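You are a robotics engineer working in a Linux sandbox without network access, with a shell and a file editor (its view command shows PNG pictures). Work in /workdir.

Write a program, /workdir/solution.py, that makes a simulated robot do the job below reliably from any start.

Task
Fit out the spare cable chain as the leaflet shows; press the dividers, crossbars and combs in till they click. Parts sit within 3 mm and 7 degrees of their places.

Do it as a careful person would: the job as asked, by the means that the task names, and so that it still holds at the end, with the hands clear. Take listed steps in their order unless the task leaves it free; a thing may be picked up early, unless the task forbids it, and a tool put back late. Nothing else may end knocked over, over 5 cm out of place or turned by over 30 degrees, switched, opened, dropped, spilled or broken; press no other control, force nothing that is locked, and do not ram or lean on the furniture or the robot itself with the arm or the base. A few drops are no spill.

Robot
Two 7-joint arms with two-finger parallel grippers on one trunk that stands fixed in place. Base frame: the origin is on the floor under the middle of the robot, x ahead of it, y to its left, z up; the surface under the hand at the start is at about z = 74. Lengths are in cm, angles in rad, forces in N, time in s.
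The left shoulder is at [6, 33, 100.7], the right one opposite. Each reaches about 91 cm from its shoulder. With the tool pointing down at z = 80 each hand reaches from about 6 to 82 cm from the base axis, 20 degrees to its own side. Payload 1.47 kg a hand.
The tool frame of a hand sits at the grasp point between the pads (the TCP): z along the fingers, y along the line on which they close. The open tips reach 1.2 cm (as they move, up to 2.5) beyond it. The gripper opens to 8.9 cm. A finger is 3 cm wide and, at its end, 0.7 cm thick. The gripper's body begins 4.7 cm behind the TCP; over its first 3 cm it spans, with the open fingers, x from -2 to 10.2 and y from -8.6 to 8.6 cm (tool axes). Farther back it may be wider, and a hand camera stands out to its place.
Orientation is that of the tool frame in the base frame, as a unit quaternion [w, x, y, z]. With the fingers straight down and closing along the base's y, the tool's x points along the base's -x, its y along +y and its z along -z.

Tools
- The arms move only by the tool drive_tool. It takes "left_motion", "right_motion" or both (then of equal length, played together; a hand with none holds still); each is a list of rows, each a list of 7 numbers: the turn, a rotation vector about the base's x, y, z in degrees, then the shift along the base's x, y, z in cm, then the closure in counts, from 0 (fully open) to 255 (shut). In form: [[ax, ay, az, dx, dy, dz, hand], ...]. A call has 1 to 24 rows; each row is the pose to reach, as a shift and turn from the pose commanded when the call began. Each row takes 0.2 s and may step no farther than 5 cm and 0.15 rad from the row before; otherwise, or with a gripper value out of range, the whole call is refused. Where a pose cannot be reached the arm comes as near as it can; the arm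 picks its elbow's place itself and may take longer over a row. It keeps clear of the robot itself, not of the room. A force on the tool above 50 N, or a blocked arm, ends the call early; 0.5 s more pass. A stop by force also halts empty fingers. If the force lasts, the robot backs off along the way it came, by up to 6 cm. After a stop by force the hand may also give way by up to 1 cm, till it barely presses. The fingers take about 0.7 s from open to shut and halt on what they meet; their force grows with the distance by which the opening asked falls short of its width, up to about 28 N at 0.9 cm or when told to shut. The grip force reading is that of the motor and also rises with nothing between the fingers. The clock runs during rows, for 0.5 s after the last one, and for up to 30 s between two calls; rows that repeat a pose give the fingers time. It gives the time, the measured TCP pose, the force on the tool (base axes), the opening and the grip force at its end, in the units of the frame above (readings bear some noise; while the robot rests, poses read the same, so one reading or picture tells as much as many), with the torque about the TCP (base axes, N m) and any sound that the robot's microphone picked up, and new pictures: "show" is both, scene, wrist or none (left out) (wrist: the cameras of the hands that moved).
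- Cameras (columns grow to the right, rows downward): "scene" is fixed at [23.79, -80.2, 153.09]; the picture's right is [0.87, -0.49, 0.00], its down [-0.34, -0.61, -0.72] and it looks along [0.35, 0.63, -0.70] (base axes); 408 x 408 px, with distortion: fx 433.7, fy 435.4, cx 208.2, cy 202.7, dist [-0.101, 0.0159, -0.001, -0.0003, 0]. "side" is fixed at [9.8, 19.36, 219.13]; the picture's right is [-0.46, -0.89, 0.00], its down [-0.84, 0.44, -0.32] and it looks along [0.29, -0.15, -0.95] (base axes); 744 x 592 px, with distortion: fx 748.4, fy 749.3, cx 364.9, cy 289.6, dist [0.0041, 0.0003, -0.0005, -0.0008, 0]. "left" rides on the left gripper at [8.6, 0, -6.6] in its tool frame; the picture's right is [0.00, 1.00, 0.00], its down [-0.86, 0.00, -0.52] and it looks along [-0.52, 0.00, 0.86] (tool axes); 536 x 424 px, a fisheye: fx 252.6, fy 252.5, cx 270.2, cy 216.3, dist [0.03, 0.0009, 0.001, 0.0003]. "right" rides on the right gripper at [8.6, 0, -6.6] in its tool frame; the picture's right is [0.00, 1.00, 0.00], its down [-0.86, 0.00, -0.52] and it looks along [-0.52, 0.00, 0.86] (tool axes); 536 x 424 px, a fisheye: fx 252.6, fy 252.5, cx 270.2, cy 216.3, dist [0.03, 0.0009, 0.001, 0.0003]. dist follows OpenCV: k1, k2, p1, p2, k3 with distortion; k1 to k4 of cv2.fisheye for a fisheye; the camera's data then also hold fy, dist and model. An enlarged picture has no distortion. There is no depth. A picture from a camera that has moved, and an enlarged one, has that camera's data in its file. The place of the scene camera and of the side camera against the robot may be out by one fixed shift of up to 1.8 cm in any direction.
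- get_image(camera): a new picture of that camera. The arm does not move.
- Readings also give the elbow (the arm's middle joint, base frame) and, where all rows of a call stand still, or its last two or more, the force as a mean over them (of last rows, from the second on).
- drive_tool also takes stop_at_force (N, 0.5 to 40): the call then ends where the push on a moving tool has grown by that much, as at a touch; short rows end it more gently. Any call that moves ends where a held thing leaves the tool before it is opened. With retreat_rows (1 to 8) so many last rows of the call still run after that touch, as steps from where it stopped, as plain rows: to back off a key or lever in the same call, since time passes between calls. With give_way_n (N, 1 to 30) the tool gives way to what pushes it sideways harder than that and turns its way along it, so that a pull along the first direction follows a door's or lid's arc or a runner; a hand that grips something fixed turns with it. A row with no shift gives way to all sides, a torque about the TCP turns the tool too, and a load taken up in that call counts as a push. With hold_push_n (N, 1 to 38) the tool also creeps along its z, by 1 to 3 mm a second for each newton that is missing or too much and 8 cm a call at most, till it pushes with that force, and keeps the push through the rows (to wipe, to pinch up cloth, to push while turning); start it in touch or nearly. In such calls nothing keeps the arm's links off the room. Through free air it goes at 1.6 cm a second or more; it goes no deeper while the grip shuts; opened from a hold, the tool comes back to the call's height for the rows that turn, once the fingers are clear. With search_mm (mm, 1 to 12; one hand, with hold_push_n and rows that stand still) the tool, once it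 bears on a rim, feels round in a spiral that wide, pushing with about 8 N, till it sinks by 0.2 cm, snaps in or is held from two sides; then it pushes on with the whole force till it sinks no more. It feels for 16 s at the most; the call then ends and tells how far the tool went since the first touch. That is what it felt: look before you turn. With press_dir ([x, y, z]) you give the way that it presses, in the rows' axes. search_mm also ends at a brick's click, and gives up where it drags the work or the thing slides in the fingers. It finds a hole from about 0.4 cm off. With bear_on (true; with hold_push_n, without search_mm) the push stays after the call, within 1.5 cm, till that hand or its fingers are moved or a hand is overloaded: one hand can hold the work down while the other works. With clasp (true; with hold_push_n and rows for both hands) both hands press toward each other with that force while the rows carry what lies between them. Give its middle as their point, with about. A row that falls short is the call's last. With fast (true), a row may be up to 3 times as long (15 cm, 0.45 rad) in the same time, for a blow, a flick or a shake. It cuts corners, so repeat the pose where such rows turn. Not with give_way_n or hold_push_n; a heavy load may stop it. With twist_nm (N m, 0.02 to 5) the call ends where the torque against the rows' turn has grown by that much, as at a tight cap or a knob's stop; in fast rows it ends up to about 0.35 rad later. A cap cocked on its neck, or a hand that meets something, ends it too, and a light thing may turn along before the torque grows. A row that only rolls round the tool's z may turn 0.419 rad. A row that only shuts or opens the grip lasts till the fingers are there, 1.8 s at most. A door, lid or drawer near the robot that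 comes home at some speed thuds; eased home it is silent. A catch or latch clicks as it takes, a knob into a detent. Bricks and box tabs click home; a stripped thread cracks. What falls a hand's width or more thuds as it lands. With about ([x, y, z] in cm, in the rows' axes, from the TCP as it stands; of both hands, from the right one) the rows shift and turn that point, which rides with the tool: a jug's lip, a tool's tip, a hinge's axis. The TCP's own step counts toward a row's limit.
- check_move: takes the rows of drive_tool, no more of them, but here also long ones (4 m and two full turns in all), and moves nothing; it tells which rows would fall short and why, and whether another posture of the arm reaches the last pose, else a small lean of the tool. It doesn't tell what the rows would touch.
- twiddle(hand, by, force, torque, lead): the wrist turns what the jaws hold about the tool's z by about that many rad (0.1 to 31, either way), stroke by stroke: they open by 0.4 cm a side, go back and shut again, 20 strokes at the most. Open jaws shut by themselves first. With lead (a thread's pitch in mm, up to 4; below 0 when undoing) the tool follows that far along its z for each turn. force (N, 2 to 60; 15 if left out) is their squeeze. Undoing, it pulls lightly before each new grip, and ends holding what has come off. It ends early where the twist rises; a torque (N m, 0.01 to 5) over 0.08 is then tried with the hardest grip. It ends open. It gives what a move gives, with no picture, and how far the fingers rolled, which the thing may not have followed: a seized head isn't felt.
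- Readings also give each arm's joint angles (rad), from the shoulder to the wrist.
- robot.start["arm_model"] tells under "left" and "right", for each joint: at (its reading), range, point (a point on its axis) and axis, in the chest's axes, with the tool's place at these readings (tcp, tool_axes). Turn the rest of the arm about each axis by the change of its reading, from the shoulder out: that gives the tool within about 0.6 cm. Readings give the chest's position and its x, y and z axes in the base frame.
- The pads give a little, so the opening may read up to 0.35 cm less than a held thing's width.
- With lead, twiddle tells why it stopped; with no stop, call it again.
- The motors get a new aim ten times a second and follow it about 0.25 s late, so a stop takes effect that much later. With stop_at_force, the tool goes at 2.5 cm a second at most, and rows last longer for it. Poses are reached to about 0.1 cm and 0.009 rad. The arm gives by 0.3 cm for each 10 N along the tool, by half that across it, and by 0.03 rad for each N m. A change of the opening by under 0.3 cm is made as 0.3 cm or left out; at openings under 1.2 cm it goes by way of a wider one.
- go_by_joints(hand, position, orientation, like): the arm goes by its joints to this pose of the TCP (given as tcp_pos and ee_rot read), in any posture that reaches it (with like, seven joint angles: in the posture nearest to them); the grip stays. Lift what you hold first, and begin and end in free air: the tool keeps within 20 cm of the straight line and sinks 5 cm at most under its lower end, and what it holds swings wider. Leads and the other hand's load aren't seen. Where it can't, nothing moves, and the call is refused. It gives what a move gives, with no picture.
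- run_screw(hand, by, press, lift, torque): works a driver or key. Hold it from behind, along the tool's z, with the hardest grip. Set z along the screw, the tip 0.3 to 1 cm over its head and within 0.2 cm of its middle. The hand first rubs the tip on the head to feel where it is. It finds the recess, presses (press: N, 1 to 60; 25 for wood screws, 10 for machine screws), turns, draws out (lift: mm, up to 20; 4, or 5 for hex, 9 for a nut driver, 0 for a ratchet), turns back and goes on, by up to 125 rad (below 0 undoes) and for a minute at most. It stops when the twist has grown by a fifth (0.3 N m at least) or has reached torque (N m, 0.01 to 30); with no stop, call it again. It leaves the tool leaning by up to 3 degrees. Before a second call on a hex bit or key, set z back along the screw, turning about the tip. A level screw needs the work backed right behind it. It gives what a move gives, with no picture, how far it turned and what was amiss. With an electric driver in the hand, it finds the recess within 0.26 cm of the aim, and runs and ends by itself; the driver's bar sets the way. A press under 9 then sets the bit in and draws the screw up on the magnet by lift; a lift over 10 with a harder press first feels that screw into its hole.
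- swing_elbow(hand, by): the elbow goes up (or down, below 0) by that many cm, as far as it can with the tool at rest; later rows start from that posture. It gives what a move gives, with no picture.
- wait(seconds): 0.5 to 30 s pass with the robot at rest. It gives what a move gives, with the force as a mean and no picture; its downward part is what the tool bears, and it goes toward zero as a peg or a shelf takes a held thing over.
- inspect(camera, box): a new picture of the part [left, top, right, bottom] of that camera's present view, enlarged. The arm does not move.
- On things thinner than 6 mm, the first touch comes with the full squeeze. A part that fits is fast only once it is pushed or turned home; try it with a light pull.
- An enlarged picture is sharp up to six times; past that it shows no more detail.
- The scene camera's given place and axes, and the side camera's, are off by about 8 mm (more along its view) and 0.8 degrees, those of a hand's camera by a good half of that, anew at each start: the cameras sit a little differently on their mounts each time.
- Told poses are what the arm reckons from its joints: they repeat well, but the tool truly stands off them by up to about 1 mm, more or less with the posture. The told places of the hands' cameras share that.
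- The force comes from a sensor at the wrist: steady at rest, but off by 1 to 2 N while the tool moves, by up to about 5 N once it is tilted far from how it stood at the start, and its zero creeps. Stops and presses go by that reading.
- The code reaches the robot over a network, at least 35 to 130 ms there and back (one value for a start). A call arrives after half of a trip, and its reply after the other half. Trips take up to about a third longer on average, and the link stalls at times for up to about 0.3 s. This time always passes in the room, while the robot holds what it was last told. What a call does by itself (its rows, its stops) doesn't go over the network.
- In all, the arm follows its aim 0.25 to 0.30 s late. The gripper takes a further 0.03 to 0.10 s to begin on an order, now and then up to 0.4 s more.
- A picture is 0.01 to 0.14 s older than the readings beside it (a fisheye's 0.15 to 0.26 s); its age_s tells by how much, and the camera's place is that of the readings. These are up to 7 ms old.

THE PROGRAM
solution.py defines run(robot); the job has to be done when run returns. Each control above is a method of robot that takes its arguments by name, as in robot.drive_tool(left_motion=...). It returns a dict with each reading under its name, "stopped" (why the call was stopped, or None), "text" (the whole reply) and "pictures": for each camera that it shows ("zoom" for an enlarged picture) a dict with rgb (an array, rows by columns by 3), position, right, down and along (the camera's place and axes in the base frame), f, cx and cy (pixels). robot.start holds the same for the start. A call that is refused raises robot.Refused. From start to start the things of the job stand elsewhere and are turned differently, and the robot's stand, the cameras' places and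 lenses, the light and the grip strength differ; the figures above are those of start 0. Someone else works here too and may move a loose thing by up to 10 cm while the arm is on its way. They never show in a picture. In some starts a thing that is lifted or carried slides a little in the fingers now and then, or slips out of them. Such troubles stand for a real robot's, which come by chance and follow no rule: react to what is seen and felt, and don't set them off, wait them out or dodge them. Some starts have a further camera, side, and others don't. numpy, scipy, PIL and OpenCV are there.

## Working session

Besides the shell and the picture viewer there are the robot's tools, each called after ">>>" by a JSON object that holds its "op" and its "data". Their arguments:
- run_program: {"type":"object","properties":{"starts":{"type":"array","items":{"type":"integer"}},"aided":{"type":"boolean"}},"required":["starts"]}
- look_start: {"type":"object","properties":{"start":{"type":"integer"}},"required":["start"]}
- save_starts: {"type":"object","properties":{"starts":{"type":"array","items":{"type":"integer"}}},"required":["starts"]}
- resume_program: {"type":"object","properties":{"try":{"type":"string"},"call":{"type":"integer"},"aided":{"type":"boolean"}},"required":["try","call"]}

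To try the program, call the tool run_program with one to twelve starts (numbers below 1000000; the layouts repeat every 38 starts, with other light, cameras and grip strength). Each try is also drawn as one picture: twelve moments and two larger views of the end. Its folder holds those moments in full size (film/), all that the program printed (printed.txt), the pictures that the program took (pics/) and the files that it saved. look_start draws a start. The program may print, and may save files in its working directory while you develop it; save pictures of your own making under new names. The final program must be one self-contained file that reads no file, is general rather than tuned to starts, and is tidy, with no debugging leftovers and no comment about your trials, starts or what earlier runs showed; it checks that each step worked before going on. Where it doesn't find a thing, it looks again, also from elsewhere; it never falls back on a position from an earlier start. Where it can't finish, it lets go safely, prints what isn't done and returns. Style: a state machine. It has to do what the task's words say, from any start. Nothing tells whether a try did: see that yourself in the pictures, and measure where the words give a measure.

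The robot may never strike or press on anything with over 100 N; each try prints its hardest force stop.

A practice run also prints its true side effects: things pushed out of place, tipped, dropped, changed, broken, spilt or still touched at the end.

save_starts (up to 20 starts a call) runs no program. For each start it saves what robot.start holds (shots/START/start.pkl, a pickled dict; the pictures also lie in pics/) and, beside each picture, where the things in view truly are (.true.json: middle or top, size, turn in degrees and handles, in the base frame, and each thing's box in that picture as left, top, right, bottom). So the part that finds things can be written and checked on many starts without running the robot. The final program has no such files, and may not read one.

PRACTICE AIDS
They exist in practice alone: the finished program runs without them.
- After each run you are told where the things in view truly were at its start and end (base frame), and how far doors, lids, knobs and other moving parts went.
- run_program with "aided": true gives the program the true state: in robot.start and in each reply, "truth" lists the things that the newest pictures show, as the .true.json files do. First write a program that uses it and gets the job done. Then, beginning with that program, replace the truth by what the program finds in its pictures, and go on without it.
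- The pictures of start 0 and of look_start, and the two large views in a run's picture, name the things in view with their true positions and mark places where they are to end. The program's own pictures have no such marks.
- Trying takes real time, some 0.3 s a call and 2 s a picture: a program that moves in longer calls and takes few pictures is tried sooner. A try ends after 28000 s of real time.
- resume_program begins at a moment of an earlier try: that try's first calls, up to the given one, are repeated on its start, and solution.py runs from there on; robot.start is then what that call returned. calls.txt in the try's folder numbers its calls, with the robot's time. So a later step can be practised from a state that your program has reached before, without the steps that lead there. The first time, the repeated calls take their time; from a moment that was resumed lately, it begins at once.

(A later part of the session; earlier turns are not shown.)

```bash
cd /workdir && ls && wc -l src/*.py && cat build.py && cat hooks.py
```

```text
ba.py
build.py
chain13.pkl
chainfit.py
collect.py
dev.py
dv.py
e1.py
e2.py
e3.py
e4.py
e5.py
ed.py
fing.py
hooks.py
inj.py
ins.py
kin0.py
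lg.sh
lib0.py
lib1.py
lib2.py
loc
loc_base_0.res
loc_base_1.res
loc_new_0.res
loc_new_1.res
mksee.py
mont.py
o1.txt
o2.txt
old
pics
pk.py
pk2.py
pv.pkl
rp.py
rs.sh
runs
sb.sh
sc.py
see
see.out
shots
solution.py
src
start0
t.py
t10.py
t11.py
t12.py
t13.py
t13s.py
t14.py
t15.py
t16.py
t17.py
t18.py
t19.py
t2.py
t20.py
t21.py
t22.py
t23.py
t24.py
t25.py
t26.py
t27.py
t28.py
t29.py
t3.py
t4.py
t5.py
t6.py
t8.py
t9.py
tsee.py
tsee2.py
tsee3.py
v
worlds
x.py
x_survey.py
xd.txt
xp.txt
    98 src/a_base.py
   151 src/b_shape.py
   132 src/c_models.py
   371 src/d_view.py
   405 src/e_world.py
   293 src/f_arm.py
   546 src/g_plan.py
   520 src/h_job.py
  2516 total
import glob,sys
src=''.join(open(f).read() for f in sorted(glob.glob('/workdir/src/*.py')))
if len(sys.argv)>1:
    src="import os\nos.environ['OMP_NUM_THREADS']=os.environ['OPENBLAS_NUM_THREADS']='1'\n"+src+''.join('\n\n'+open(f).read() for f in ['/workdir/hooks.py']+[a for a in sys.argv[1:] if a.endswith('.py')])
open('/workdir/solution.py','w').write(src)
compile(src,'solution.py','exec'); print(len(src.split('\n')),'lines')
import pickle,time,sys,traceback,io,builtins
np.set_printoptions(precision=2,suppress=True,linewidth=220)
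cv2.setNumThreads(1)
LIVE=not globals().get('OFFLINE')
LOG=open('log.txt','w') if LIVE else sys.stdout
TAPE=open('tape.pkl','wb') if LIVE else None
def log(*a): builtins.print(*a,file=LOG,flush=True)
def print(*a): log('!!',*a); LIVE and builtins.print(*a)
_call=Link.call; NCALL=[0]; NPIC=[0]; TRUTH={}
def packr(r):
    r=dict(r); r['pictures']={k:{**p,'rgb':cv2.imencode('.png',p['rgb'],[cv2.IMWRITE_PNG_COMPRESSION,1])[1]} for k,p in (r.get('pictures') or {}).items()}; return r
def call(self,tool,**a):
    try: r=_call(self,tool,**a)
    except Setback as e:
        log('#-',tool,'REFUSED',e)
        if LIVE: pickle.dump((NCALL[0],tool,str(e)),TAPE); TAPE.flush()
        raise
    NCALL[0]+=1
    if LIVE: pickle.dump((NCALL[0],tool,packr(r)),TAPE); TAPE.flush()
    h=a.get('hand') or a.get('camera') or ('left' if 'left_motion' in a else 'right' if 'right_motion' in a else None)
    extra=[t for t in r['text'].split('\n') if t and not t.startswith(('left','right','chest','time_s','truth','stopped'))]
    R=self.readings
    if tool=='inspect': NPIC[0]+=1; log('#%d'%NCALL[0],'pic',h,a['box'])
    elif h: log('#%d'%NCALL[0],'%.0f'%R['time_s'],tool[:5],h[0],len(a.get(h+'_motion',[])),{k:v for k,v in a.items() if k not in('hand','position','orientation','like','left_motion','right_motion')} or '',R[h+'_tcp_pos'],'F',R[h+'_force'],'w',R[h+'_width'],R[h+'_grip_force'],(r['stopped'] or '')[:200],*extra)
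    elif extra: log('#%d'%NCALL[0],tool,*extra)
    return r
Link.call=call
NAMES={'divider':'chain divider','shelf':'chain shelf','crossbar':'chain crossbar','comb':'tie comb','leaflet':'cable chain leaflet'}
def truth_of(kind,p):
    c=[(np.linalg.norm(np.array(u['centre'])-p),i,u) for i,u in enumerate(JOB[0].link.readings.get('truth') or []) if u['name']==NAMES.get(kind.name,kind.name)] if JOB else []
    if not c: return ''
    u=min(c)[2]; return 'truth-d %s tilt %s'%(np.array(u['centre'])-p,u.get('tilt'))
JOB=[]
def pp(T): return '%s r%s'%(T[:3,3],np.degrees(untwist(T)[:3]).round(1))
def dd(A,B): return 'd%s r%s'%((B-A)[:3,3],np.degrees(untwist(B@inverse(A))[:3]).round(1))
def wrap(cls,name,after):
    f=getattr(cls,name)
    def g(*a,**k):
        t0=time.process_time(); two=bool(after.__kwdefaults__); pre=after(None,*a) if two else None
        r=f(*a,**k); m=after(r,*a,pre=pre) if two else after(r,*a)
        log('   ',name,m,'(%.1fs)'%(time.process_time()-t0)); return r
    g.__name__=name; setattr(cls,name,g)
LASTFIT=[None]; _fe=fit_edges; FITS=[]
def fit_edges(shapes,T,views,*a):
    r=_fe(shapes,T,views,*a); LASTFIT[0]=r; r.views=views; r.shapes=shapes; return r
def keep(name,r):
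    if not LIVE and r is not None: FITS.append((NCALL[0],name,r))
def _see(r,self,view,hold,c): keep('see',r); return '%.2f n%d %s hold %s'%(r.score,r.count,dd(hold,r.T),r.T[:3,3])+' '+(truth_of(JOB[0].thing.kind,(JOB[0].arm.T@r.T)[:3,3]) if JOB else '')
wrap(Pinch,'see',_see)
def _ver(r,self,thing,T,*a): keep('verify',r); return r and '%.2f n%d %s %s'%(r.score,r.count,dd(T,r.T),truth_of(thing.kind,r.T[:3,3]))
wrap(World,'verify',_ver)
def _rel(r,self,thing,*a,pre=None):
    if pre is None: return [thing.T.copy()]
    return '%s %.2f %s at %s tilt %.0f %s'%(r,getattr(thing,'score',0),dd(pre[0],thing.T),thing.place,angle(thing.T[:3,2],Z),truth_of(thing.kind,thing.place))
wrap(World,'relocate',_rel)
def _rc(r,self,views,place,*a,pre=None):
    if pre is None: return [self.chain.copy()]
    keep('chain',LASTFIT[0]); return '%s %.2f n%d moved %s now %s'%(r,LASTFIT[0].score,LASTFIT[0].count,apply(self.chain@inverse(pre[0]),place)-place,pp(self.chain))
wrap(World,'refit_chain',_rc)
wrap(World,'update',lambda r,self,v:(None if self.chain is None else pp(self.chain),len(self.things),' | '.join('%s %s %.2f'%(t.kind.name[:5],t.place.round(1),getattr(t,'score',0)) for t in self.things if t.seat is None) if len(v)>4 else ''))
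wrap(Planner,'pick',lambda p,self:p and '%s %s pinch%d cost %.1f gap %.1f tilt %.0f bite %.2f'%(p.arm.hand,p.sequel,PINCHES[self.kind].index(p.pinch),p.cost,p.opening-p.pinch.width,angle((self.thing.T@p.grasp)[:3,2],-Z),p.pinch.rate(p.grasp[None])[0][0]))
wrap(Planner,'nudge',lambda d,self,*a:d and ('cost %.1f'%d.cost,d.arm.hand,'drag' if d.drag else 'shove',(d.last-d.first)[:2,3].round(1),'tilt %.0f'%angle(d.first[:3,2],-Z),'moves',(d.end-self.thing.T)[:2,3].round(1),'turn %.0f'%gap(d.end,self.thing.T)[1]))
def _consts():
    C={k:v for k,v in globals().items() if isinstance(v,(Shape,Kind)) or k=='MOUNT'}
    C.update({f'{k.name}{i}':p for k,ps in PINCHES.items() for i,p in enumerate(ps)}); C.update({k.name:k for k in FIXTURES})
    C.update({k:v for k,v in globals().items() if isinstance(v,type) and v.__module__==Job.__module__})
    return C
class _P(pickle.Pickler):
    def persistent_id(s,o): return 'ROBOT' if o is s.robot else s.ids.get(id(o))
    def reducer_override(s,o):
        if isinstance(o,View): return View,(o.rgb,o.f,o.centre,o.T,[],o.white)
        return NotImplemented
class _U(pickle.Unpickler):
    def persistent_load(s,k): return s.robot if k=='ROBOT' else s.C[k]
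def save_state(job):
    os.makedirs('st',exist_ok=True); d=dict(job.__dict__); d['state']=job.state.__name__; pics=job.link.readings.pop('pictures',None)
    with open('st/%04d_%s.pkl'%(NCALL[0],d['state']),'wb') as f:
        p=_P(f); p.robot=job.link.robot; p.ids={id(v):k for k,v in _consts().items()}; p.dump((d,NCALL[0],RANDOM.bit_generator.state))
def load_state(path,robot):
    u=_U(open(path,'rb')); u.robot=robot; u.C=_consts(); d,NCALL[0],RANDOM.bit_generator.state=u.load()
    for t in d['world'].things: t.__dict__.setdefault('jams',[]); t.__dict__.setdefault('clipped',False); t.__dict__.setdefault('lays',0)
    d['world'].__dict__.setdefault('vanished',[])
    for a in d['arms']: a.__dict__.setdefault('zero',np.zeros(6)); a.joints.__dict__.setdefault('neighbour',np.array([28,-38*a.side]))
    job=Job.__new__(Job); job.__dict__.update(d); job.state=getattr(job,d['state']); JOB[:]=[job]; return job
def _state(name):
    f=getattr(Job,name)
    def g(self):
        if LIVE: save_state(self)
        log('==',name,self.thing.kind.name if self.thing else '','call',NCALL[0],'cpu %.0f'%time.process_time(),'setbacks',self.setbacks)
        if STOP and STOP(self,name) or (LIVE and NCALL[0]>CAP): log('STOPPED'); return None
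        return f(self)
    g.__name__=name; setattr(Job,name,g)
STOP=None; CAP=1700; RESUME=None
def hook_states():
    for n in 'calibrate survey choose locate decide pick nudge revisit put_down measure hand_over lay carry align insert press let_go push check recover review finish clear'.split():
        if hasattr(Job,n): _state(n)
def run(robot):
    hook_states()
    job=load_state(RESUME,robot) if RESUME else Job(robot); JOB[:]=[job]
    try: job.run()
    except Exception: log(traceback.format_exc()); raise
    finally: log('END cpu %.0f calls %d pics %d clicks %d'%(time.process_time(),NCALL[0],NPIC[0],job.link.clicks))
```

```bash
cd /workdir && cat src/g_plan.py
```

```text
# ---------------------------------------------------------------------------
# Planning grasps. A grasp is the pose of the tool in the part's frame.
# ---------------------------------------------------------------------------
SAFE = TABLE + 15   # the height at which the tool may swing about
HOVER = 9.0         # how far before a grasp the hand stops to look


class Pinch:
    """A way to close the jaws on a part: along one of its axes, between low and high, with the
    pads on the patches (boxes that are flat across that axis), in contact over at least that spread.
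    Its grasps are step (cm) and turning (degrees) apart. With a skew (degrees), the finger at high
    stands on a ledge of the part, and the other one reaches deeper."""

    def __init__(self, shape, axis, low, high, patches_, step, cost=0.0, spread=0.25, turning=15.0, skew=0.0):
        self.shape, self.axis, self.cost, self.spread = shape, np.eye(3)[axis], cost, spread
        self.step, self.turning, self.skew = step, turning, skew
        self.width, self.middle = high - low, (low + high) / 2
        grids = [np.meshgrid(*[np.linspace(a, b, int((b - a) / 0.16) + 1 + (b > a)) for a, b in zip(p.min(0), p.max(0))])
                 for p in patches_]
        self.contacts = np.vstack([np.stack(grid, -1).reshape(-1, 3) for grid in grids]) + self.middle * self.axis
        skin = shape.skin(0.3)
        self.juts = skin[np.abs(skin[:, axis] - self.middle) > self.width / 2 + 0.02]

    def rate(self, grasps):
        """How deep the pads bite, how widely the contact is spread, and the cost of that."""
        x, _, z = np.moveaxis(apply(inverse(grasps).astype(np.float32), self.contacts), 2, 0)
        depth = tip_of(self.width) - 0.12 - z
        covered = (np.abs(x) < 1.35) & (depth > 0) & (depth < 3.7)
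        count = np.maximum(covered.sum(1), 1)
        bite = (depth * covered).max(1)
        spread = np.sqrt(sum((covered * (v - ((v * covered).sum(1) / count)[:, None]) ** 2).sum(1) for v in (x, z)) / count)
        shallow = 0.4 / (np.minimum(bite, 1.2) + 0.01) + 8 * np.maximum(0.42 - bite, 0)
        return bite, spread, self.cost + 0.55 / (spread + 0.08) + shallow

    def dip(self, opening):
        """How much nearer the finger tips come to the ground as the jaws shut from that opening."""
        return tip_of(self.width) - tip_of(opening) + (opening - self.width) / 2 * np.tan(np.radians(self.skew))

    def see(self, view, hold, colour):
        """The pose of the part between the pads, from a view that is given in the tool's frame. It is
        taken to sit near hold unless another pose fits clearly better, above all along the line of sight."""
        if not self.skew:
            axis = hold[:3, :3] @ self.axis
            upright = turn(np.cross(axis, Y * np.sign(axis[1])), angle(axis, Y * np.sign(axis[1])))
            hold = pose(upright[:3, :3] @ hold[:3, :3], hold[:3, 3])
            hold = shift(0, -apply(hold, self.middle * self.axis)[1], 0) @ hold
        free = np.r_[self.axis, 1 - self.axis] * ([0.1] * 3 + [0.2] * 3)
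        play = 0.004 + 0.04 * np.r_[0, 0, 0, self.axis] + 0.008 * self.skew
        small = view.reduced(min(1.0, 35 / view.scale(hold[:3, 3])))
        tint, fine = small.tint(colour), view.tint(colour)
        sight = unit(hold[:3, 3] - view.eye)
        fits = []
        for spread in (0.0, 1.0, 4.0):
            guesses = [shift(0, 0, sag) @ hold for sag in np.linspace(-0.4, 0.4, 9)]
            if spread:
                guesses = search(self.shape, scatter(hold, spread * free, 2500), [small], free + play, [tint], 120, 6, 0.6)
            for guess in guesses:
                fit = fit_edges(self.shape, guess, [view], np.geomspace(0.15, 0.03, 5),
                                belief(guess, play + free * (0.4 if spread else 0.12)), 0.008)
                fit.score = 0.8 * fit.score + 0.2 * colour_merit(self.shape, fit.T, view, fine)
                fits.append(fit)
            if max(fit.score for fit in fits) > 0.8 - 0.2 * spread:
                break
        poses = np.array([fit.T for fit in fits])
        length, degrees = gap(hold, poses)
        doubts = np.minimum(0.16 * length + 0.008 * degrees + 0.35 * np.abs((poses - hold)[:, :3, 3] @ sight), 0.3)
        return fits[np.argmax([fit.score for fit in fits] - doubts)]

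    @cached_property
    def grasps(self):
        """All usable grasps of this kind, with their bites, spreads and costs."""
        edge = shift(0, self.width / 2, tip_of(self.width))
        found, skewed = [], edge @ turn(X, -self.skew) @ inverse(edge)
        for R in turn(self.axis, np.arange(0, 360, self.turning)) @ frame(np.roll(self.axis, 1), self.axis):
            x, _, z = (self.contacts @ R[:3, :3]).T
            places = []
            for offset in self.step * np.arange(np.ceil((x.min() - 1) / self.step), (x.max() + 1) / self.step):
                top = z[np.abs(x - offset) < 1.35].min(initial=99)
                places += [(offset, self.middle, top + depth - tip_of(self.width))
                           for depth in (0.28, 0.36, 0.5, 0.62, 0.75, 0.9, 1.05, 1.25, 1.6, 1.95, 2.3, 2.7)]
            grasps = R @ pose(pos=places)
            bite, spread, cost = self.rate(grasps)
            jx, _, jz = np.moveaxis(apply(inverse(grasps), self.juts), 2, 0)
            good = ~((np.abs(jx) < 1.75) & (jz < tip_of(self.width) + (0.02 if self.skew else 0.15))).any(1)
            good &= (bite > 0.12) & (spread > self.spread)
            good &= apply(inverse(grasps), self.shape.corners)[..., 2].min(1) > -4.2
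            found += [(grasps[good] @ skewed @ flip, bite[good], spread[good], cost[good]) for flip in (np.eye(4), HALF_TURN)]
        return [np.concatenate(column) for column in zip(*found)]


def both_ends(make):
    return [make(1), make(-1)]


PINCHES = {
    DIVIDERS: [Pinch(DIVIDER, 0, -1.3, 1.3, [box(0, 0.4, (-1.2, 2.2)), box(0, 1.2, (-1.6, -1.3))], 0.3, 0, 0.08, 7.5),
               Pinch(DIVIDER, 1, -0.2, 0.2, [box(2.6, 0, (-1.3, 0.4)),
                                             *both_ends(lambda s: box((s * 0.7, s * 1.3), 0, (0.5, 2.2)))], 0.3),
               Pinch(DIVIDER, 1, -0.6, 0.6, [box(2.6, 0, (-1.6, -1.3))], 0.3, 0.5),
               Pinch(DIVIDER, 2, -2.2, 2.2, both_ends(lambda s: box((s * 0.4, s * 0.9), 0.4, 0)), 0.25, 0.3, 0.18),
               Pinch(DIVIDER, 2, -2.2, -1.3, both_ends(lambda s: box(2.0, (s * 0.2, s * 0.6), 0)), 0.25, 2.0, skew=11)],
    SHELVES: [Pinch(SHELF, 0, -1.2, 1.2, [box(0, 3.0, 0.4)], 0.4),
              Pinch(SHELF, 1, -2.6, 2.6, [box(1.0, 0, 0.4)], 0.3),
              Pinch(SHELF, 2, -0.2, 0.2, [box(2.4, 3.0, 0)], 0.6, 0.5)],
    CROSSBARS: [Pinch(CROSSBAR, 0, -1.1, 1.1, [box(0, 11.6, (0, 0.7))], 0.7),
                Pinch(CROSSBAR, 2, 0, 0.7, [box(2.2, 8.4, 0)], 1.0, 0.5)],
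    COMBS: [Pinch(COMB, 0, -0.6, 0.6, [box(0, 8.8, (-1.3, -0.1)),
                                       *[box(0, (y - 0.1, y + 0.1), (0.1, 1.9)) for y in 1.3 * np.arange(-3, 4)]], 0.45),
            Pinch(COMB, 2, -1.9, 1.9, [box(0.88, 6.0, 0)], 0.35),
            Pinch(COMB, 2, -1.3, 1.9, both_ends(lambda s: box(1.2, (s * 3.5, s * 4.3), 0)), 0.2, 1.5, 0.3)],
}
SEATS = {
    DIVIDERS: [shift(x, y, 2.75) @ turn(Z, 90) for y in (PITCH, -PITCH) for x in (DIVIDER_X, -DIVIDER_X)],
    SHELVES: [shift(0, y, 3.35) @ turn(Z, 90) for y in (PITCH, -PITCH)],
    CROSSBARS: [shift(0, k * PITCH, 5.1) @ turn(Z, 90) for k in range(-2, 3)],
    COMBS: [shift(0, y, 2.45) @ turn(Z, 90) for y in (COMB_Y, -COMB_Y)],
}
# The pinch by which a part is set in, and the most lean, the most offset and the least bite for that.
SETTING = {DIVIDERS: (1, 32, 0.5, 1.6), SHELVES: (1, 32, 0.5, 0.75), CROSSBARS: (0, 32, 1.6, 0.4), COMBS: (0, 32, 1.1, 1.4)}


def setting_cost(kind, pinch, grasps, bite, cost, slack=1.0):
    """What it costs to set a part in with these grasps; infinite where it won't do."""
    which, lean, offset, least = SETTING[kind]
    tips = grasps[:, :3, 3] + (tip_of(pinch.width) - bite[:, None] / 2) * grasps[:, :3, 2]
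    off = np.linalg.norm(tips[:, :2], axis=1)
    leaning = np.min([angle(grasps[:, :3, 2], -T[2, :3]) for T in kind.shape.alike], axis=0)
    good = (pinch is PINCHES[kind][which]) & (leaning < lean * slack) & (off < offset * slack) & (bite > least / slack)
    return np.where(good, cost + 0.06 * leaning + 0.8 * off, np.inf)


SHUT_TIPS = faces_of(prism(rounded(1.55, tip_of(0), tip_of(0) - 4, 0.38, False), 1, (-0.7, 0.7)))


@lru_cache(maxsize=64)
def probes(opening):
    """Points on the gripper in groups, each with the margins (sideways, down) that it needs."""
    fine, coarse, tip = fingers(opening).skin(0.35), fingers(opening).skin(0.6), tip_of(opening)
    corners = fingers(opening).corners
    return [(corners[corners[:, 2] > tip - 0.45], 0.15, 0.02), (PALM.corners, 1.2, 0.6),
            (fine[fine[:, 2] > tip - 2.0], 0.15, 0.02), (coarse[coarse[:, 2] <= tip - 2.0], 0.3, 0.1),
            (PALM.skin(1.6), 1.2, 0.6)]


def fits_in(relief, poses, opening, room=0.0):
    """At which of the poses the gripper keeps clear of the relief, with that much room to spare sideways."""
    free = np.ones(len(poses), bool)
    for points, sideways, down in probes(round(opening, 1)):
        left = np.flatnonzero(free)
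        for k in range(0, len(left), 500):
            some = left[k:k + 500]
            free[some] = relief.clearance(apply(poses[some], points), sideways + room).min(1) > down
    return free


def back(T, length):
    return T @ shift(0, 0, -length)


def raised(T, height):
    return shift(0, 0, height) @ T


def above(arm, T, height=SAFE):
    """The poses at that height above T, drawn in a little where the arm is stretched."""
    T = np.array(T)
    inward = unit((arm.joints.shoulder - T[..., :3, 3]) * [1, 1, 0])
    T[..., 2, 3] = np.maximum(T[..., 2, 3], height)
    T[..., :3, 3] += inward * np.clip(arm.joints.stretch(T) - arm.joints.SPAN + 3, 0, 5)[..., None]
    return T


def hands_apart(giver, giver_width, taker, taker_width):
    """The least distance between two grippers while one takes over from the other."""
    least = np.inf
    for a, wide_a, b, wide_b in ((giver, giver_width, taker, taker_width), (taker, taker_width, giver, giver_width)):
        for opening, lengths in ((wide_b, (0,)), (wide_b + 1.0, (0, 1.5, 4))):
            points = np.vstack([group[0] for group in probes(round(opening, 1))[2:]])
            for length in lengths:
                local = apply(inverse(a) @ back(b, length), points)
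                local = local[np.linalg.norm(local, axis=1) < 20]
                least = min(least, fingers(round(wide_a, 1)).distance(local).min(), PALM.distance(local).min() - 0.5)
    return least


# How to pick a part up, and what then. q: the joint angles above it.
Pick = namedtuple("Pick", "arm pinch grasp opening q cost sequel")
# How to slide it, dragged under the finger tips or shoved by them, from their first pose to their last.
Nudge = namedtuple("Nudge", "arm drag first last q end cost")


class Planner:
    """Plans for one part, in the world as it stands. seats: the places that are open to it."""

    def __init__(self, world, arms, thing, seats):
        self.world, self.arms, self.thing, self.kind, self.seats = world, arms, thing, thing.kind, seats
        self.relief, self.whole = world.relief(thing), world.relief()

    def other(self, arm):
        return self.arms[self.arms.index(arm) - 1]

    @staticmethod
    def cheapest(arm, paths, costs, batch=20, batches=4):
        """Of the paths that the arm can follow, the (index, cost, first joint angles) of the cheapest."""
        stretch = arm.joints.stretch(paths).max(1)
        guess = costs + np.where(stretch < arm.joints.SPAN, 0.1 * np.maximum(stretch - arm.joints.SPAN + 4, 0) ** 2, np.inf)
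        order = np.argsort(guess)[:np.isfinite(guess).sum()]
        first = np.unique(np.round(paths[order, 0, :3, :2].reshape(-1, 6) * 6), True, axis=0)[1]
        order = order[np.sort(first)]
        found = []
        for k in range(0, min(len(order), batch * batches), batch):
            some = order[k:k + batch]
            q, strain = arm.joints.postures(paths[some])
            found += [(j, costs[j] + s, angles) for j, s, angles in zip(some, strain, q) if np.isfinite(s)]
            if found:
                break
        return sorted(found, key=lambda entry: entry[1])

    def settings(self, arm, pinch, grasps, costs, room=0.0):
        """For each grasp the least cost of setting the part in with it, and the seat's pose for that."""
        best, seats = np.full(len(grasps), np.inf), np.zeros((len(grasps), 4, 4))
        usable = np.flatnonzero(np.isfinite(costs))
        for rank, seat in enumerate(self.seats if len(usable) else ()):
            for T in seat @ self.kind.shape.alike:
                tools = self.world.chain @ T @ grasps[usable]
                free = (tools[:, 2, 2] < -0.5) & (arm.joints.stretch(tools) < arm.joints.SPAN)
                for opening in (pinch.width, pinch.width + 0.6):
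                    free[free] = fits_in(self.relief, tools[free], opening, room)
                if not free.any():
                    continue
                tools = tools[free]
                _, first, group = np.unique(np.round(tools[:, :3, :2].reshape(-1, 6) * 20), True, True, axis=0)
                paths = np.stack([above(arm, tools[first]), tools[first]], 1)
                total = costs[usable[free]] + arm.joints.postures(paths)[1][group.ravel()] + 0.02 * rank
                better = usable[free][total < best[usable[free]]]
                best[better], seats[better] = total[total < best[usable[free]]], T
            if np.isfinite(best).any() and self.kind is DIVIDERS and best.min() < 2:
                break
        return best, seats

    @lru_cache(maxsize=2)
    def takings(self, arm):
        """The pinch, and a choice of grasps with their costs, by which the arm could set the part in."""
        pinch = PINCHES[self.kind][SETTING[self.kind][0]]
        grasps, bite, _, cost = pinch.grasps
        costs, _ = self.settings(arm, pinch, grasps, setting_cost(self.kind, pinch, grasps, bite, cost))
        order = np.argsort(costs)[:np.isfinite(costs).sum()]
        return pinch, grasps[order], costs[order]

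    def passings(self, arm, pinch, grasps):
        """For each grasp the cost of passing the part on to the other arm, as far as a quick test tells,
        for each of the other's takings."""
        theirs, takings, costs = self.takings(self.other(arm))
        outline = fingers(round(pinch.width + 0.5, 1)).skin(1.3)
        outline = np.vstack([outline[outline[:, 2] > tip_of(pinch.width) - 5], PALM.corners[16:32]])
        table = np.full((len(grasps), min(len(takings), 30)), np.inf)
        chosen = evenly(len(takings), 30) if len(takings) > 60 else np.arange(table.shape[1])
        for column, k in enumerate(chosen):
            open_angle = np.flatnonzero(grasps[:, :3, 2] @ takings[k, :3, 2] < 0.4)
            points = apply(inverse(takings[k]) @ grasps[open_angle], outline).reshape(-1, 3).astype(np.float32)
< truncated lines 263-329 >
...,
                          above(arm, raised(tools, 7))], 1)
        underreach = np.maximum(apply(self.thing.T, self.kind.shape.corners)[:, 2].min()
                                - back(tools, -tip_of(pinch.width))[:, 2, 3], 0)
        sequels = {"set": lambda: self.settings(arm, pinch, grasps,
                                                setting_cost(self.kind, pinch, grasps, bite, 0 * firmness))[0],
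                   "pass": lambda: 1.5 + self.passings(arm, pinch, grasps)[0].min(1, initial=np.inf),
                   "lay": lambda: 7.0 + 1.5 * self.thing.lays + 3 * underreach
                   + 0.3 * np.linalg.norm(tools[:, :3, 3] - self.thing.place, axis=1)}
        for sequel, further in sequels.items():
            if sequel != "lay" and not self.seats:
                continue
            for k, cost, q in self.cheapest(arm, paths, firmness + extra + further())[:6]:
                if sequel != "pass" or self.passing(arm, pinch, grasps[k], 0.4):
                    yield Pick(arm, pinch, grasps[k], openings[k], q, cost, sequel)
                    if sequel == "set" and cost < 4:
                        return
                    break

    def pick(self):
        found = [pick for arm in self.arms for pinch in PINCHES[self.kind] for pick in self.picks(arm, pinch)]
        return min(found, key=lambda pick: pick.cost, default=None)

    def laying(self, arm, grasp):
        """Where the arm lays the part aside: the part's pose there and the joint angles above it, or None."""
        shape = self.kind.shape
        spots = np.array([[x, y, TABLE] for x in np.arange(34, 72, 2.0) for y in np.arange(-44, 45, 2.0)])
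        ring = turn(Z, np.arange(0, 360, 10.0))[:, :3, 0]
        crowding = sum((self.relief.clearance(spots[:, None] + ring * r, 0.75) < -0.2).any(1) * weight
                       for r, weight in ((0, 99), (1.4, 99), (2.8, 99), (shape.radius - 1, 99), (shape.radius + 0.4, 99),
                                         (shape.radius + 1.8, 5), (shape.radius + 3.2, 2), (shape.radius + 4.6, 1)))
        costs = crowding + 0.06 * np.linalg.norm((spots - [40, 0, TABLE]) * [1, 1.3, 0], axis=1)
        for rests in (self.kind.rests, [self.thing.T * np.pad(np.ones((3, 3)), (0, 1)) + np.diag([0, 0, 0, 1])]):
            turns = turn(Z, np.arange(0, 360, 30.0))[:, None, None] @ np.array(rests)[:, None] @ shape.alike
            odds = np.broadcast_to(np.arange(len(rests))[:, None] * 3.0, turns.shape[:3]).ravel()
            turns = turns.reshape(-1, 4, 4)
            for k in np.argsort(costs)[:min(12, (costs < 99).sum()):3]:
                parts = self.relief.settled(shape, shift(spots[k]) @ turns)
                drop = np.full(len(parts), np.inf)
                for height in (2.5, 1.8, 1.2, 0.8, 0.5, 0.25, 0.1, 0.03):
                    drop[fits_in(self.relief, raised(parts, height) @ grasp, arm.pinch.width)
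                         & fits_in(self.relief, raised(parts, height) @ grasp, arm.pinch.width + 1.0)] = height
                parts[:, 2, 3] += np.minimum(drop, 3)
                tools = parts @ grasp
                paths = np.stack([above(arm, tools), tools, back(tools, 4)], 1)
                for j, _, q in self.cheapest(arm, paths, odds + 5 * drop + 0.02 * angle(tools[:, :3, 2], -Z))[:1]:
                    return parts[j], q
        return None

    def lookout(self, arm, point, points, distance=26.0):
        """Two poses side by side from which the arm's camera sees the points well, with the joint angles
        and the cost; or None."""
        sights = np.concatenate([[np.eye(4)]] + [turn(Z, np.arange(0, 360, 45.0)) @ turn(Y, lean) for lean in (18, 35, 50)])
        bodies = self.world.bodies(self.thing, point, 12)
        hidden = [np.any([shape.hides(apply(inverse(T), point + distance * sight[:3, 2]), apply(inverse(T), points), 0.3)
                          for shape, T in bodies] + [np.zeros(len(points), bool)], axis=0).mean() for sight in sights]
        cameras = (shift(point) @ sights @ shift(0, 0, distance))[:, None] @ turn(Z, np.arange(0, 360, 45.0)) @ DOWN
        tools = (cameras @ turn(X, -17) @ inverse(arm.mount)).reshape(-1, 4, 4)
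        paths = np.stack([tools @ shift(0, s, 0) for s in (-4.5, 4.5)], 1)
        paths[..., 2, 3] += np.maximum(SAFE - 1 - paths[..., 2, 3].min(1, keepdims=True), 0)
        costs = np.repeat(8 * np.array(hidden) + 0.03 * angle(sights[:, :3, 2], Z), 8) + 0.01 * angle(tools[:, :3, 2], -Z)
        for side in paths.transpose(1, 0, 2, 3):
            costs[~fits_in(self.relief, raised(side, -2), OPEN, 1.0)] = np.inf
        for k, cost, q in self.cheapest(arm, paths, costs)[:1]:
            return paths[k], q, cost
        return None

    def pushing(self):
        """How to press on top of the part: the arm, the tool's pose and the joint angles above it; or None."""
        top = self.thing.place + Z * self.kind.shape.corners[:, 2].max()
        tools = back(pose(pos=top) @ turn(Z, np.arange(0, 360, 90.0)) @ DOWN, tip_of(0))
        costs = np.where(fits_in(self.relief, raised(tools, -0.2), 0), np.abs(tools[:, 0, 0]), np.inf)
        found = [(cost, arm, tools[k], q) for arm in self.arms
                 for k, cost, q in self.cheapest(arm, np.stack([above(arm, back(tools, HOVER)), tools], 1), costs)]
        return min(found, key=lambda entry: entry[0])[1:] if found else None

    def set_down(self, arm, count, behind):
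        """Random level ways, and poses of the arm's shut finger tips (with points on them) that are set down on
        the part or behind it."""
        x, y, _ = self.thing.place - arm.joints.shoulder
        reaching = RANDOM.random(count) < 0.5
        heading = np.degrees(np.arctan2(y, x)) + RANDOM.normal(0, np.where(reaching, 15, 360))
        lean = RANDOM.uniform(0, np.where(reaching, 55, 35))
        roll = RANDOM.normal(90 * RANDOM.integers(0, 4, count), RANDOM.choice([2, 45], count))
        ways = turn(Z, RANDOM.integers(0, 24, count) * 15.0)[:, :3, 0]
        spots = RANDOM.normal(RANDOM.choice(apply(self.thing.T, self.kind.shape.skin(0.5)), count), [0.5, 0.5, 0])
        spots -= behind * ways * RANDOM.uniform(0.8, 2.0 + lean / 30)[:, None]
        tools = back(pose(pos=spots) @ turn(Z, heading) @ turn(Y, -lean) @ turn(Z, roll) @ DOWN, tip_of(0))
        chosen = np.flatnonzero(arm.joints.stretch(tools) < arm.joints.SPAN)[:count // 6]
        tips = fingers(0).skin(0.5)
        tips = apply(tools[chosen], tips[tips[:, 2] > tip_of(0) - 2]).astype(np.float32)
        lift = (0.06 - self.whole.clearance(tips, 0.15).min(1))[:, None] * Z
        return ways[chosen], pose(pos=lift) @ tools[chosen], tips + lift[:, None].astype(np.float32)

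    def strokes(self, arm, drag):
        """Poses of the arm's shut finger tips from which they would drag the part or shove it, the ways and costs."""
        ways, tools, tips = self.set_down(arm, 60000 if drag else 150000, not drag)
        own = Relief([(self.kind.shape, self.thing.T)], TABLE - 9)
        if drag:
            heights = own.clearance(tips, -0.15)
            weights = np.exp(-np.abs(heights) / 0.05)[..., None] + 1e-9
            off = ((weights * tips).sum(1) / weights.sum(1) - apply(self.thing.T, self.kind.shape.middle))[:, :2]
            good = (heights.min(1) < 0.15) & (self.relief.clearance(tips, 0.15).min(1) > 0.3)
            doubt = 2 + 4 * np.linalg.norm(off, axis=1) / self.kind.shape.radius + 0.03 * angle(tools[:, :3, 2], -Z)
        else:
            catch = -own.clearance(tips + 0.9 * ways[:, None].astype(np.float32)).min(1)
            good, doubt = catch > 0.2, 10 * np.maximum(0.45 - catch, 0)
        chosen = np.flatnonzero(good & (arm.joints.stretch(tools) < arm.joints.SPAN - 0.5))
        for length in (0, 1.5, 4):
            chosen = chosen[fits_in(self.relief if drag else self.whole, back(tools[chosen], length), 0)]
        _, group, sizes = np.unique(ways[chosen], False, True, True, axis=0)
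        chosen = chosen[np.argsort(RANDOM.random(len(chosen)) * sizes[group.ravel()])[:1000]]
        tools, ways = tools[chosen], ways[chosen]
        jammed = sum(8 * np.exp(-(angle(ways, jam) / 40) ** 2) for jam in self.thing.jams)
        tight = ~fits_in(self.relief if drag else self.whole, tools, 0, 0.15)
        return tools, ways, 0.02 * angle(tools[:, :3, 2], -Z) + doubt[chosen] + tight + jammed + self.missed(tools)

    def shoved(self, T, tips, ways):
        """The part's poses once it has yielded to the finger tips; whether they touch it, and whether from the side."""
        shape, rows = self.kind.shape, np.arange(len(T))
        skin = shape.skin(shape.radius / 8)
        inertia = apply(self.thing.T, skin)[:, :2].var(0).sum()
        normals = tips[:, :3, :3] @ SHUT_TIPS[:, :3].T
        level = np.linalg.norm(normals[:, :2], axis=1) + 1e-6
        contacts = []
        for _ in range(2):
            points = apply(T, skin)
            depths = -(apply(inverse(raised(tips, 0.15)), points) @ SHUT_TIPS[:, :3].T + SHUT_TIPS[:, 3]) / level[:, None]
            point = depths.min(2).argmax(1)
            face = depths[rows, point].argmin(1)
            depth, normal = depths[rows, point, face], unit(normals[rows, :, face] * [1, 1, 0])
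            contacts.append((depth > 0, level[rows, face] > 0.6))
            middle = apply(T, shape.middle[None])[:, 0]
            force, lever = normal + 0.6 * ways, points[rows, point] - middle
            spin = np.cross(lever, force) * Z / inertia
            size = np.maximum(depth, 0) / np.maximum(((force + np.cross(spin, lever)) * normal).sum(1), 0.3)
            T = pose(pos=middle) @ twist(np.c_[spin, force] * size[:, None]) @ pose(pos=-middle) @ T
        return T, *contacts[0]

    def slides(self, tools, ways, drag, step=0.25):
        """Slide the part in thought. Yields, for several lengths, the strokes that get so far, with the
        poses of the tool and of the part then."""
        skin = self.kind.shape.skin(self.kind.shape.radius / 8)
        sunk = np.minimum(self.relief.clearance(apply(self.thing.T, skin), -0.15), 0)
        spins = turn(Z, drag * step * RANDOM.choice([-8, -4, -2, 0, 0, 2, 4, 8], len(tools)))
        alive, T = np.arange(len(tools)), np.tile(self.thing.T, (len(tools), 1, 1))
        for length in np.arange(step, 12.1 - 6 * drag, step):
            if not len(alive):
                return
            motion = pose(pos=tools[:, :3, 3] + step * ways[alive]) @ spins[alive] @ pose(pos=-tools[:, :3, 3])
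            tools = motion @ tools
            if drag:
                T, good = motion @ T, True
            else:
                T, touching, sideways = self.shoved(T, tools, ways[alive])
                good = np.where(touching, sideways, length < 1.3)
            climb = np.maximum(sunk - self.relief.clearance(apply(T, skin), -0.15), 0).max(1)
            T[:, 2, 3] += climb
            good &= climb < 0.25
            if length % 1 == 0 or length < 2 * drag:
                good[good] = fits_in(self.relief, tools[good], 0)
            alive, tools, T = alive[good], tools[good], T[good]
            if 1 - drag <= length <= 2 or length in (2.5, 3, 4, 6, 8, 10, 12):
                yield length, alive, tools, T

    def ease(self, ends):
        """The cost of picking the part up, were it slid to these poses. Where there would still be no
        way, it tells how far the part is out of reach, how crowded it is and how little has changed."""
        shape, start = self.kind.shape, self.thing.T
        lowest = apply(start, shape.corners)[:, 2].min()
        ends = ends.copy()
        ends[:, 2, 3] = np.minimum(ends, self.relief.settled(shape, ends))[:, 2, 3]
        points = apply(ends, shape.skin(1.0))
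        far = np.min([np.linalg.norm(ends[:, :3, 3] - arm.joints.shoulder, axis=1) for arm in self.arms], 0)
        change = np.linalg.norm(points - apply(start, shape.skin(1.0)), axis=2).mean(1)
        best = (33 + np.maximum(far - 70, 0) - self.relief.clearance(points, 2.4).clip(None, 0).mean(1)
                - 3 * np.minimum(change, 2.0) - 0.3 * change + 99 * (change < 0.6))
        for pinch in PINCHES[self.kind]:
            grasps, bite, _, cost = pinch.grasps
            tools = start @ grasps
            chosen = np.flatnonzero((bite > 0.3) & (tools[:, 2, 2] < -0.4))
            chosen = chosen[fits_in(Relief([], lowest), tools[chosen], pinch.width + 0.5)]
            chosen = chosen[np.argsort(cost[chosen])]
            rough = np.round(tools[chosen, :3].reshape(-1, 12) * np.tile([3, 3, 3, 0.6], 3))
            for k in chosen[np.sort(np.unique(rough, True, axis=0)[1])][:60]:
                tools = ends @ grasps[k]
                stretch = np.min([arm.joints.stretch(tools) for arm in self.arms], 0) - Kinematics.SPAN
                total = cost[k] + 0.02 * angle(tools[0, :3, 2], -Z) + np.maximum(stretch + 5, 0) + 99 * (stretch > -0.5)
                for opening, room, more in ((0.3, -0.15, 9.0), (0.6, 0, 3.0), (1.3, 0.45, 0.0)):
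                    better = total + more < best
                    better[better] = fits_in(self.relief, tools[better], pinch.width + opening, room)
                    best[better] = total[better] + more
        on_table = ((points[..., :2] > AREA[0] + 11) & (points[..., :2] < AREA[1] - 11)).all((1, 2))
        return best + 50 * ~on_table

    def nudge(self, present):
        """The cheapest way to slide the part to where it can be picked up, or None. present is what
        picking it up costs where it lies, and so about what it costs close by."""
        options = []
        for arm, drag in itertools.product(self.arms, (False, True)):
            tools, ways, costs = self.strokes(arm, drag)
            for length, alive, lasts, ends in self.slides(tools, ways, drag):
                options += [(arm, drag, tools[k], last, end, costs[k] + 0.15 * length)
                            for k, last, end in zip(alive, lasts, ends)]
        if not options:
            return None
        arms, drags, first, last, ends, costs = map(np.array, zip(*options))
        change = np.c_[ends[:, :2, 3] - self.thing.place[:2], 2 * untwist(ends @ inverse(self.thing.T))[:, 2]]
        _, some, group = np.unique(np.round(3 * change / np.sqrt(np.abs(change) + 0.05)), True, True, axis=0)
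        here, *there = self.ease(np.concatenate([[self.thing.T], ends[some]]))
        costs = costs + np.array(there)[group.ravel()] + 0.03 * gap(self.thing.T, ends)[1]
        costs += np.clip(present - here - 3, 0, 15) * np.exp(-(change ** 2).sum(1))
        found = []
        for arm in self.arms:
            paths = np.stack([above(arm, back(first, HOVER)), back(first, HOVER), first, last, back(last, 5)], 1)
            found += [Nudge(arm, drags[k], first[k], last[k], q, ends[k], cost)
                      for k, cost, q in self.cheapest(arm, paths, np.where(arms == arm, costs, np.inf))[:1]]
        return min(found, key=lambda nudge: nudge.cost, default=None)
```

```bash
cd /workdir && sed -n 255,335p src/g_plan.py; cat t15.py; cat rp.py
```

```text
        theirs, takings, costs = self.takings(self.other(arm))
        outline = fingers(round(pinch.width + 0.5, 1)).skin(1.3)
        outline = np.vstack([outline[outline[:, 2] > tip_of(pinch.width) - 5], PALM.corners[16:32]])
        table = np.full((len(grasps), min(len(takings), 30)), np.inf)
        chosen = evenly(len(takings), 30) if len(takings) > 60 else np.arange(table.shape[1])
        for column, k in enumerate(chosen):
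            open_angle = np.flatnonzero(grasps[:, :3, 2] @ takings[k, :3, 2] < 0.4)
            points = apply(inverse(takings[k]) @ grasps[open_angle], outline).reshape(-1, 3).astype(np.float32)
            distance = fingers(round(theirs.width + 0.5, 1)).distance(points).reshape(-1, len(outline)).min(1)
            table[open_angle, column] = np.where(distance > 0.25, costs[k] + 2 * np.maximum(0.6 - distance, 0), np.inf)
        return table, takings[chosen]

    def meeting(self, arm, grasp, taking):
        """Where the part changes hands: its pose, and the joint angles of giver and taker."""
        taker = self.other(arm)
        across = unit(grasp[:3, 2] - taking[:3, 2]) * -arm.side
        between = grasp[:3, 2] + taking[:3, 2]
        between = between if np.linalg.norm(between) > 0.2 else -(grasp[:3, 0] + 0.5 * taking[:3, 0])
        own = frame(between - (between @ across) * across, across)
        turns = turn(Y, np.array([180, 160, 140, 120, 200, 100, 70, 40, 0, -40, -80, -120])) @ inverse(own)
        parts = np.concatenate([shift(x, 0, SAFE + 3) @ turns for x in (39, 44, 52)])
        giving = np.stack([parts @ grasp, back(parts @ grasp, 7)], 1)
        taken = np.stack([back(parts @ taking, 7), parts @ taking], 1)
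        (q_giver, strain_giver), (q_taker, strain_taker) = arm.joints.postures(giving), taker.joints.postures(taken)
        over_chain = np.abs(apply(inverse(self.world.chain), parts[:, :3, 3])[:, 0]) < 10
        costs = strain_giver + strain_taker + over_chain
        for tools in (*giving.transpose(1, 0, 2, 3), *taken.transpose(1, 0, 2, 3)):
            costs[~fits_in(self.relief, raised(tools, -2.5), 5.0, 1.0)] = np.inf
        k = costs.argmin()
        return (parts[k], q_giver[k], q_taker[k]) if np.isfinite(costs[k]) else None

    def passing(self, arm, pinch, grasp, least=0.3):
        """How the other arm takes the part over: (cost, its pinch, its grasp, the meeting), or None."""
        theirs = self.takings(self.other(arm))[0]
        table, takings = self.passings(arm, pinch, grasp[None])
        for k in np.argsort(table[0])[:min(8, np.isfinite(table).sum())]:
            if hands_apart(grasp, pinch.width, takings[k], theirs.width) > least:
                meeting = self.meeting(arm, grasp, takings[k])
                if meeting:
                    return table[0, k], theirs, takings[k], meeting
        return None

    def missed(self, tools):
        """The cost of trying tool poses again that are like those which have failed."""
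        gaps = [gap(miss, tools) for miss in self.thing.misses]
        return sum(2.5 * np.exp(-(length / 1.5) ** 2 - (degrees / 30) ** 2) for length, degrees in gaps)

    def free_grasps(self, arm, pinch):
        """The grasps that the arm may get at where the part lies, with their openings and costs."""
        grasps, bite, _, cost = pinch.grasps
        tools = self.thing.T @ grasps
        chosen = np.flatnonzero((tools[:, 2, 2] < -0.3) & (arm.joints.stretch(tools) < arm.joints.SPAN))

        def clear(tools, spare, room):
            free = np.ones(len(tools), bool)
            for length, wider in ((0, spare), (0, 0), (1.5, spare), (4, spare)):
                free[free] = fits_in(self.relief, back(tools[free], length), pinch.width + wider, room)
            return free

        chosen = chosen[clear(tools[chosen], 0.3, -0.3)]
        tools = tools[chosen]
        snug, free = clear(tools, 0.5, -0.15), clear(tools, 0.5, 0)
        easy = free & fits_in(self.relief, tools, pinch.width + 0.8, 0.15)
        roomy = easy & fits_in(self.relief, tools, pinch.width + 1.3, 0.45)
        extra = 0.02 * angle(tools[:, :3, 2], -Z) + 5.0 * ~snug + 4.0 * ~free + 1.0 * ~easy + 0.6 * ~roomy
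        openings = pinch.width + 0.3 + 0.2 * snug + 0.3 * easy + 0.5 * roomy
        return grasps[chosen], bite[chosen], cost[chosen], extra + self.missed(tools), openings

    def picks(self, arm, pinch):
        """The arm's best pick with that pinch for each sequel: set in, pass on, lay aside."""
        grasps, bite, firmness, extra, openings = self.free_grasps(arm, pinch)
        if not len(grasps):
            return
        tools = self.thing.T @ grasps
        paths = np.stack([above(arm, back(tools, HOVER)), back(tools, HOVER), tools,
                          above(arm, raised(tools, 7))], 1)
        underreach = np.maximum(apply(self.thing.T, self.kind.shape.corners)[:, 2].min()
                                - back(tools, -tip_of(pinch.width))[:, 2, 3], 0)
        sequels = {"set": lambda: self.settings(arm, pinch, grasps,
                                                setting_cost(self.kind, pinch, grasps, bite, 0 * firmness))[0],
                   "pass": lambda: 1.5 + self.passings(arm, pinch, grasps)[0].min(1, initial=np.inf),
# plan offline from a decide state
exec(open('rp.py').read()); ims=[]
for a in sys.argv[1:]:
    r,n=a.split(':'); job=state(r,int(n),'decide'); t=job.thing; t.misses=[]; t.jams=[]; t.setbacks=0
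    log(r,n,t.kind.name,apply(inverse(job.world.chain),t.place),t.place,'tilt',angle(t.T[:3,2],Z))
    P=job.planner(); p=P.pick(); d=P.nudge(p.cost if p else np.inf)
    if d:
        ims.append(nudgeview(job,d,t.shape.radius*2.5)); t.T=P.relief.settled(t.shape,d.end[None])[0]; job.planner().pick()
if ims: mont(ims,'v/a.png',min(3,len(ims)))
# replay helper: exec(open('rp.py').read()); job=replay(run,call,until)
OFFLINE=True
exec(open('/workdir/dv.py').read()); exec(compile(open('/workdir/hooks.py').read(),'hooks.py','exec')); hook_states()
class Done(BaseException): pass
def rundir(r): return sorted(glob.glob('/workdir/runs/%03d_start%s'%(int(str(r).split('_')[0]),str(r).split('_')[1]+'' if '_' in str(r) else '*')))[0]
def tape(r):
    out=[]
    with open(rundir(r)+'/tape.pkl','rb') as f:
        try:
            while True: out.append(pickle.load(f))
        except EOFError: pass
    return out
def unpackr(r): return {**r,'pictures':{k:{**p,'rgb':cv2.imdecode(p['rgb'],1)} for k,p in r['pictures'].items()}}
class Tape:
    class Refused(Exception): pass
    def __init__(s,r,n,until): s.t=[e for e in tape(r) if e[0]>n or (e[0]==n and isinstance(e[2],str))]; s.until=until; s.last=None
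    def __getattr__(s,tool):
        def f(**a):
            if not s.t or s.t[0][0]>s.until: raise Done('end of tape')
            if tool=='drive_tool' and s.t[0][1]!=tool and s.last: return {**s.last,'stopped':None,'text':''}
            while tool!='drive_tool' and s.t[0][1]=='drive_tool' and len(s.t)>1: s.t.pop(0)
            n,t,r=s.t.pop(0); NCALL[0]=n-(not isinstance(r,str)); s.last=r
            if t!=tool: raise Done('diverged at %d: %s instead of %s'%(n,tool,t))
            if isinstance(r,str): raise s.Refused(r)
            return unpackr(r)
        return f
def state(r,n,name='',until=9999):
    f=[f for f in sorted(glob.glob(rundir(r)+'/st/*%s.pkl'%name),key=os.path.getmtime) if int(os.path.basename(f)[:4])<=n]
    n0=int(os.path.basename(f[-1])[:4]); f=[g for g in f if int(os.path.basename(g)[:4])==n0][0]
    return load_state(f,Tape(r,n0,until))
def replay(r,n,until,name=''):
    job=state(r,n,name,until)
    try: job.run()
    except Done as e: log(e)
    return job
def showfits(fits=None,size=420,cols=4,gamma=.6,out='v/a.png'):
    ims=[]
    for n,name,f in FITS if fits is None else fits:
        for k,v in enumerate(f.views):
            im=overlay(v,[(f.shapes[k] if isinstance(f.shapes,list) else f.shapes,f.T)],gamma,size/v.size.max()); cv2.putText(im,'%d %s %.2f'%(n,name,f.score),(2,14),0,.5,(255,0,255),1); ims.append(im[:size,:size])
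    mont(ims,out,min(cols,len(ims)))
def topview(W,centre,r=14,extra=(),px=420):
    R=W.relief(); u,v=((np.array(centre[:2])-AREA[0])/R.CELL).astype(int); n=int(r/R.CELL)
    H=np.pad(R.heights,n,constant_values=73)[v:v+2*n,u:u+2*n]; im=cv2.applyColorMap(np.clip((H-73.5)*60,0,255).astype(np.uint8),cv2.COLORMAP_VIRIDIS); im=cv2.resize(im,(px,px),interpolation=cv2.INTER_NEAREST)
    for pts,col in extra:
        q=((pts[:,:2]-np.array(centre[:2])+r)*px/2/r).astype(np.int32); cv2.polylines(im,[cv2.convexHull(q)],True,col,1)
    return np.ascontiguousarray(im[::-1])
def nudgeview(job,d,r=14):
    t=job.thing; tp=probes(0)[0][0]
    return topview(job.world,t.place,r,[(apply(d.first,tp),(0,0,255)),(apply(d.last,tp),(0,128,255))]+[(apply(d.end,s),(255,255,255)) for s in t.shape.solids])
```

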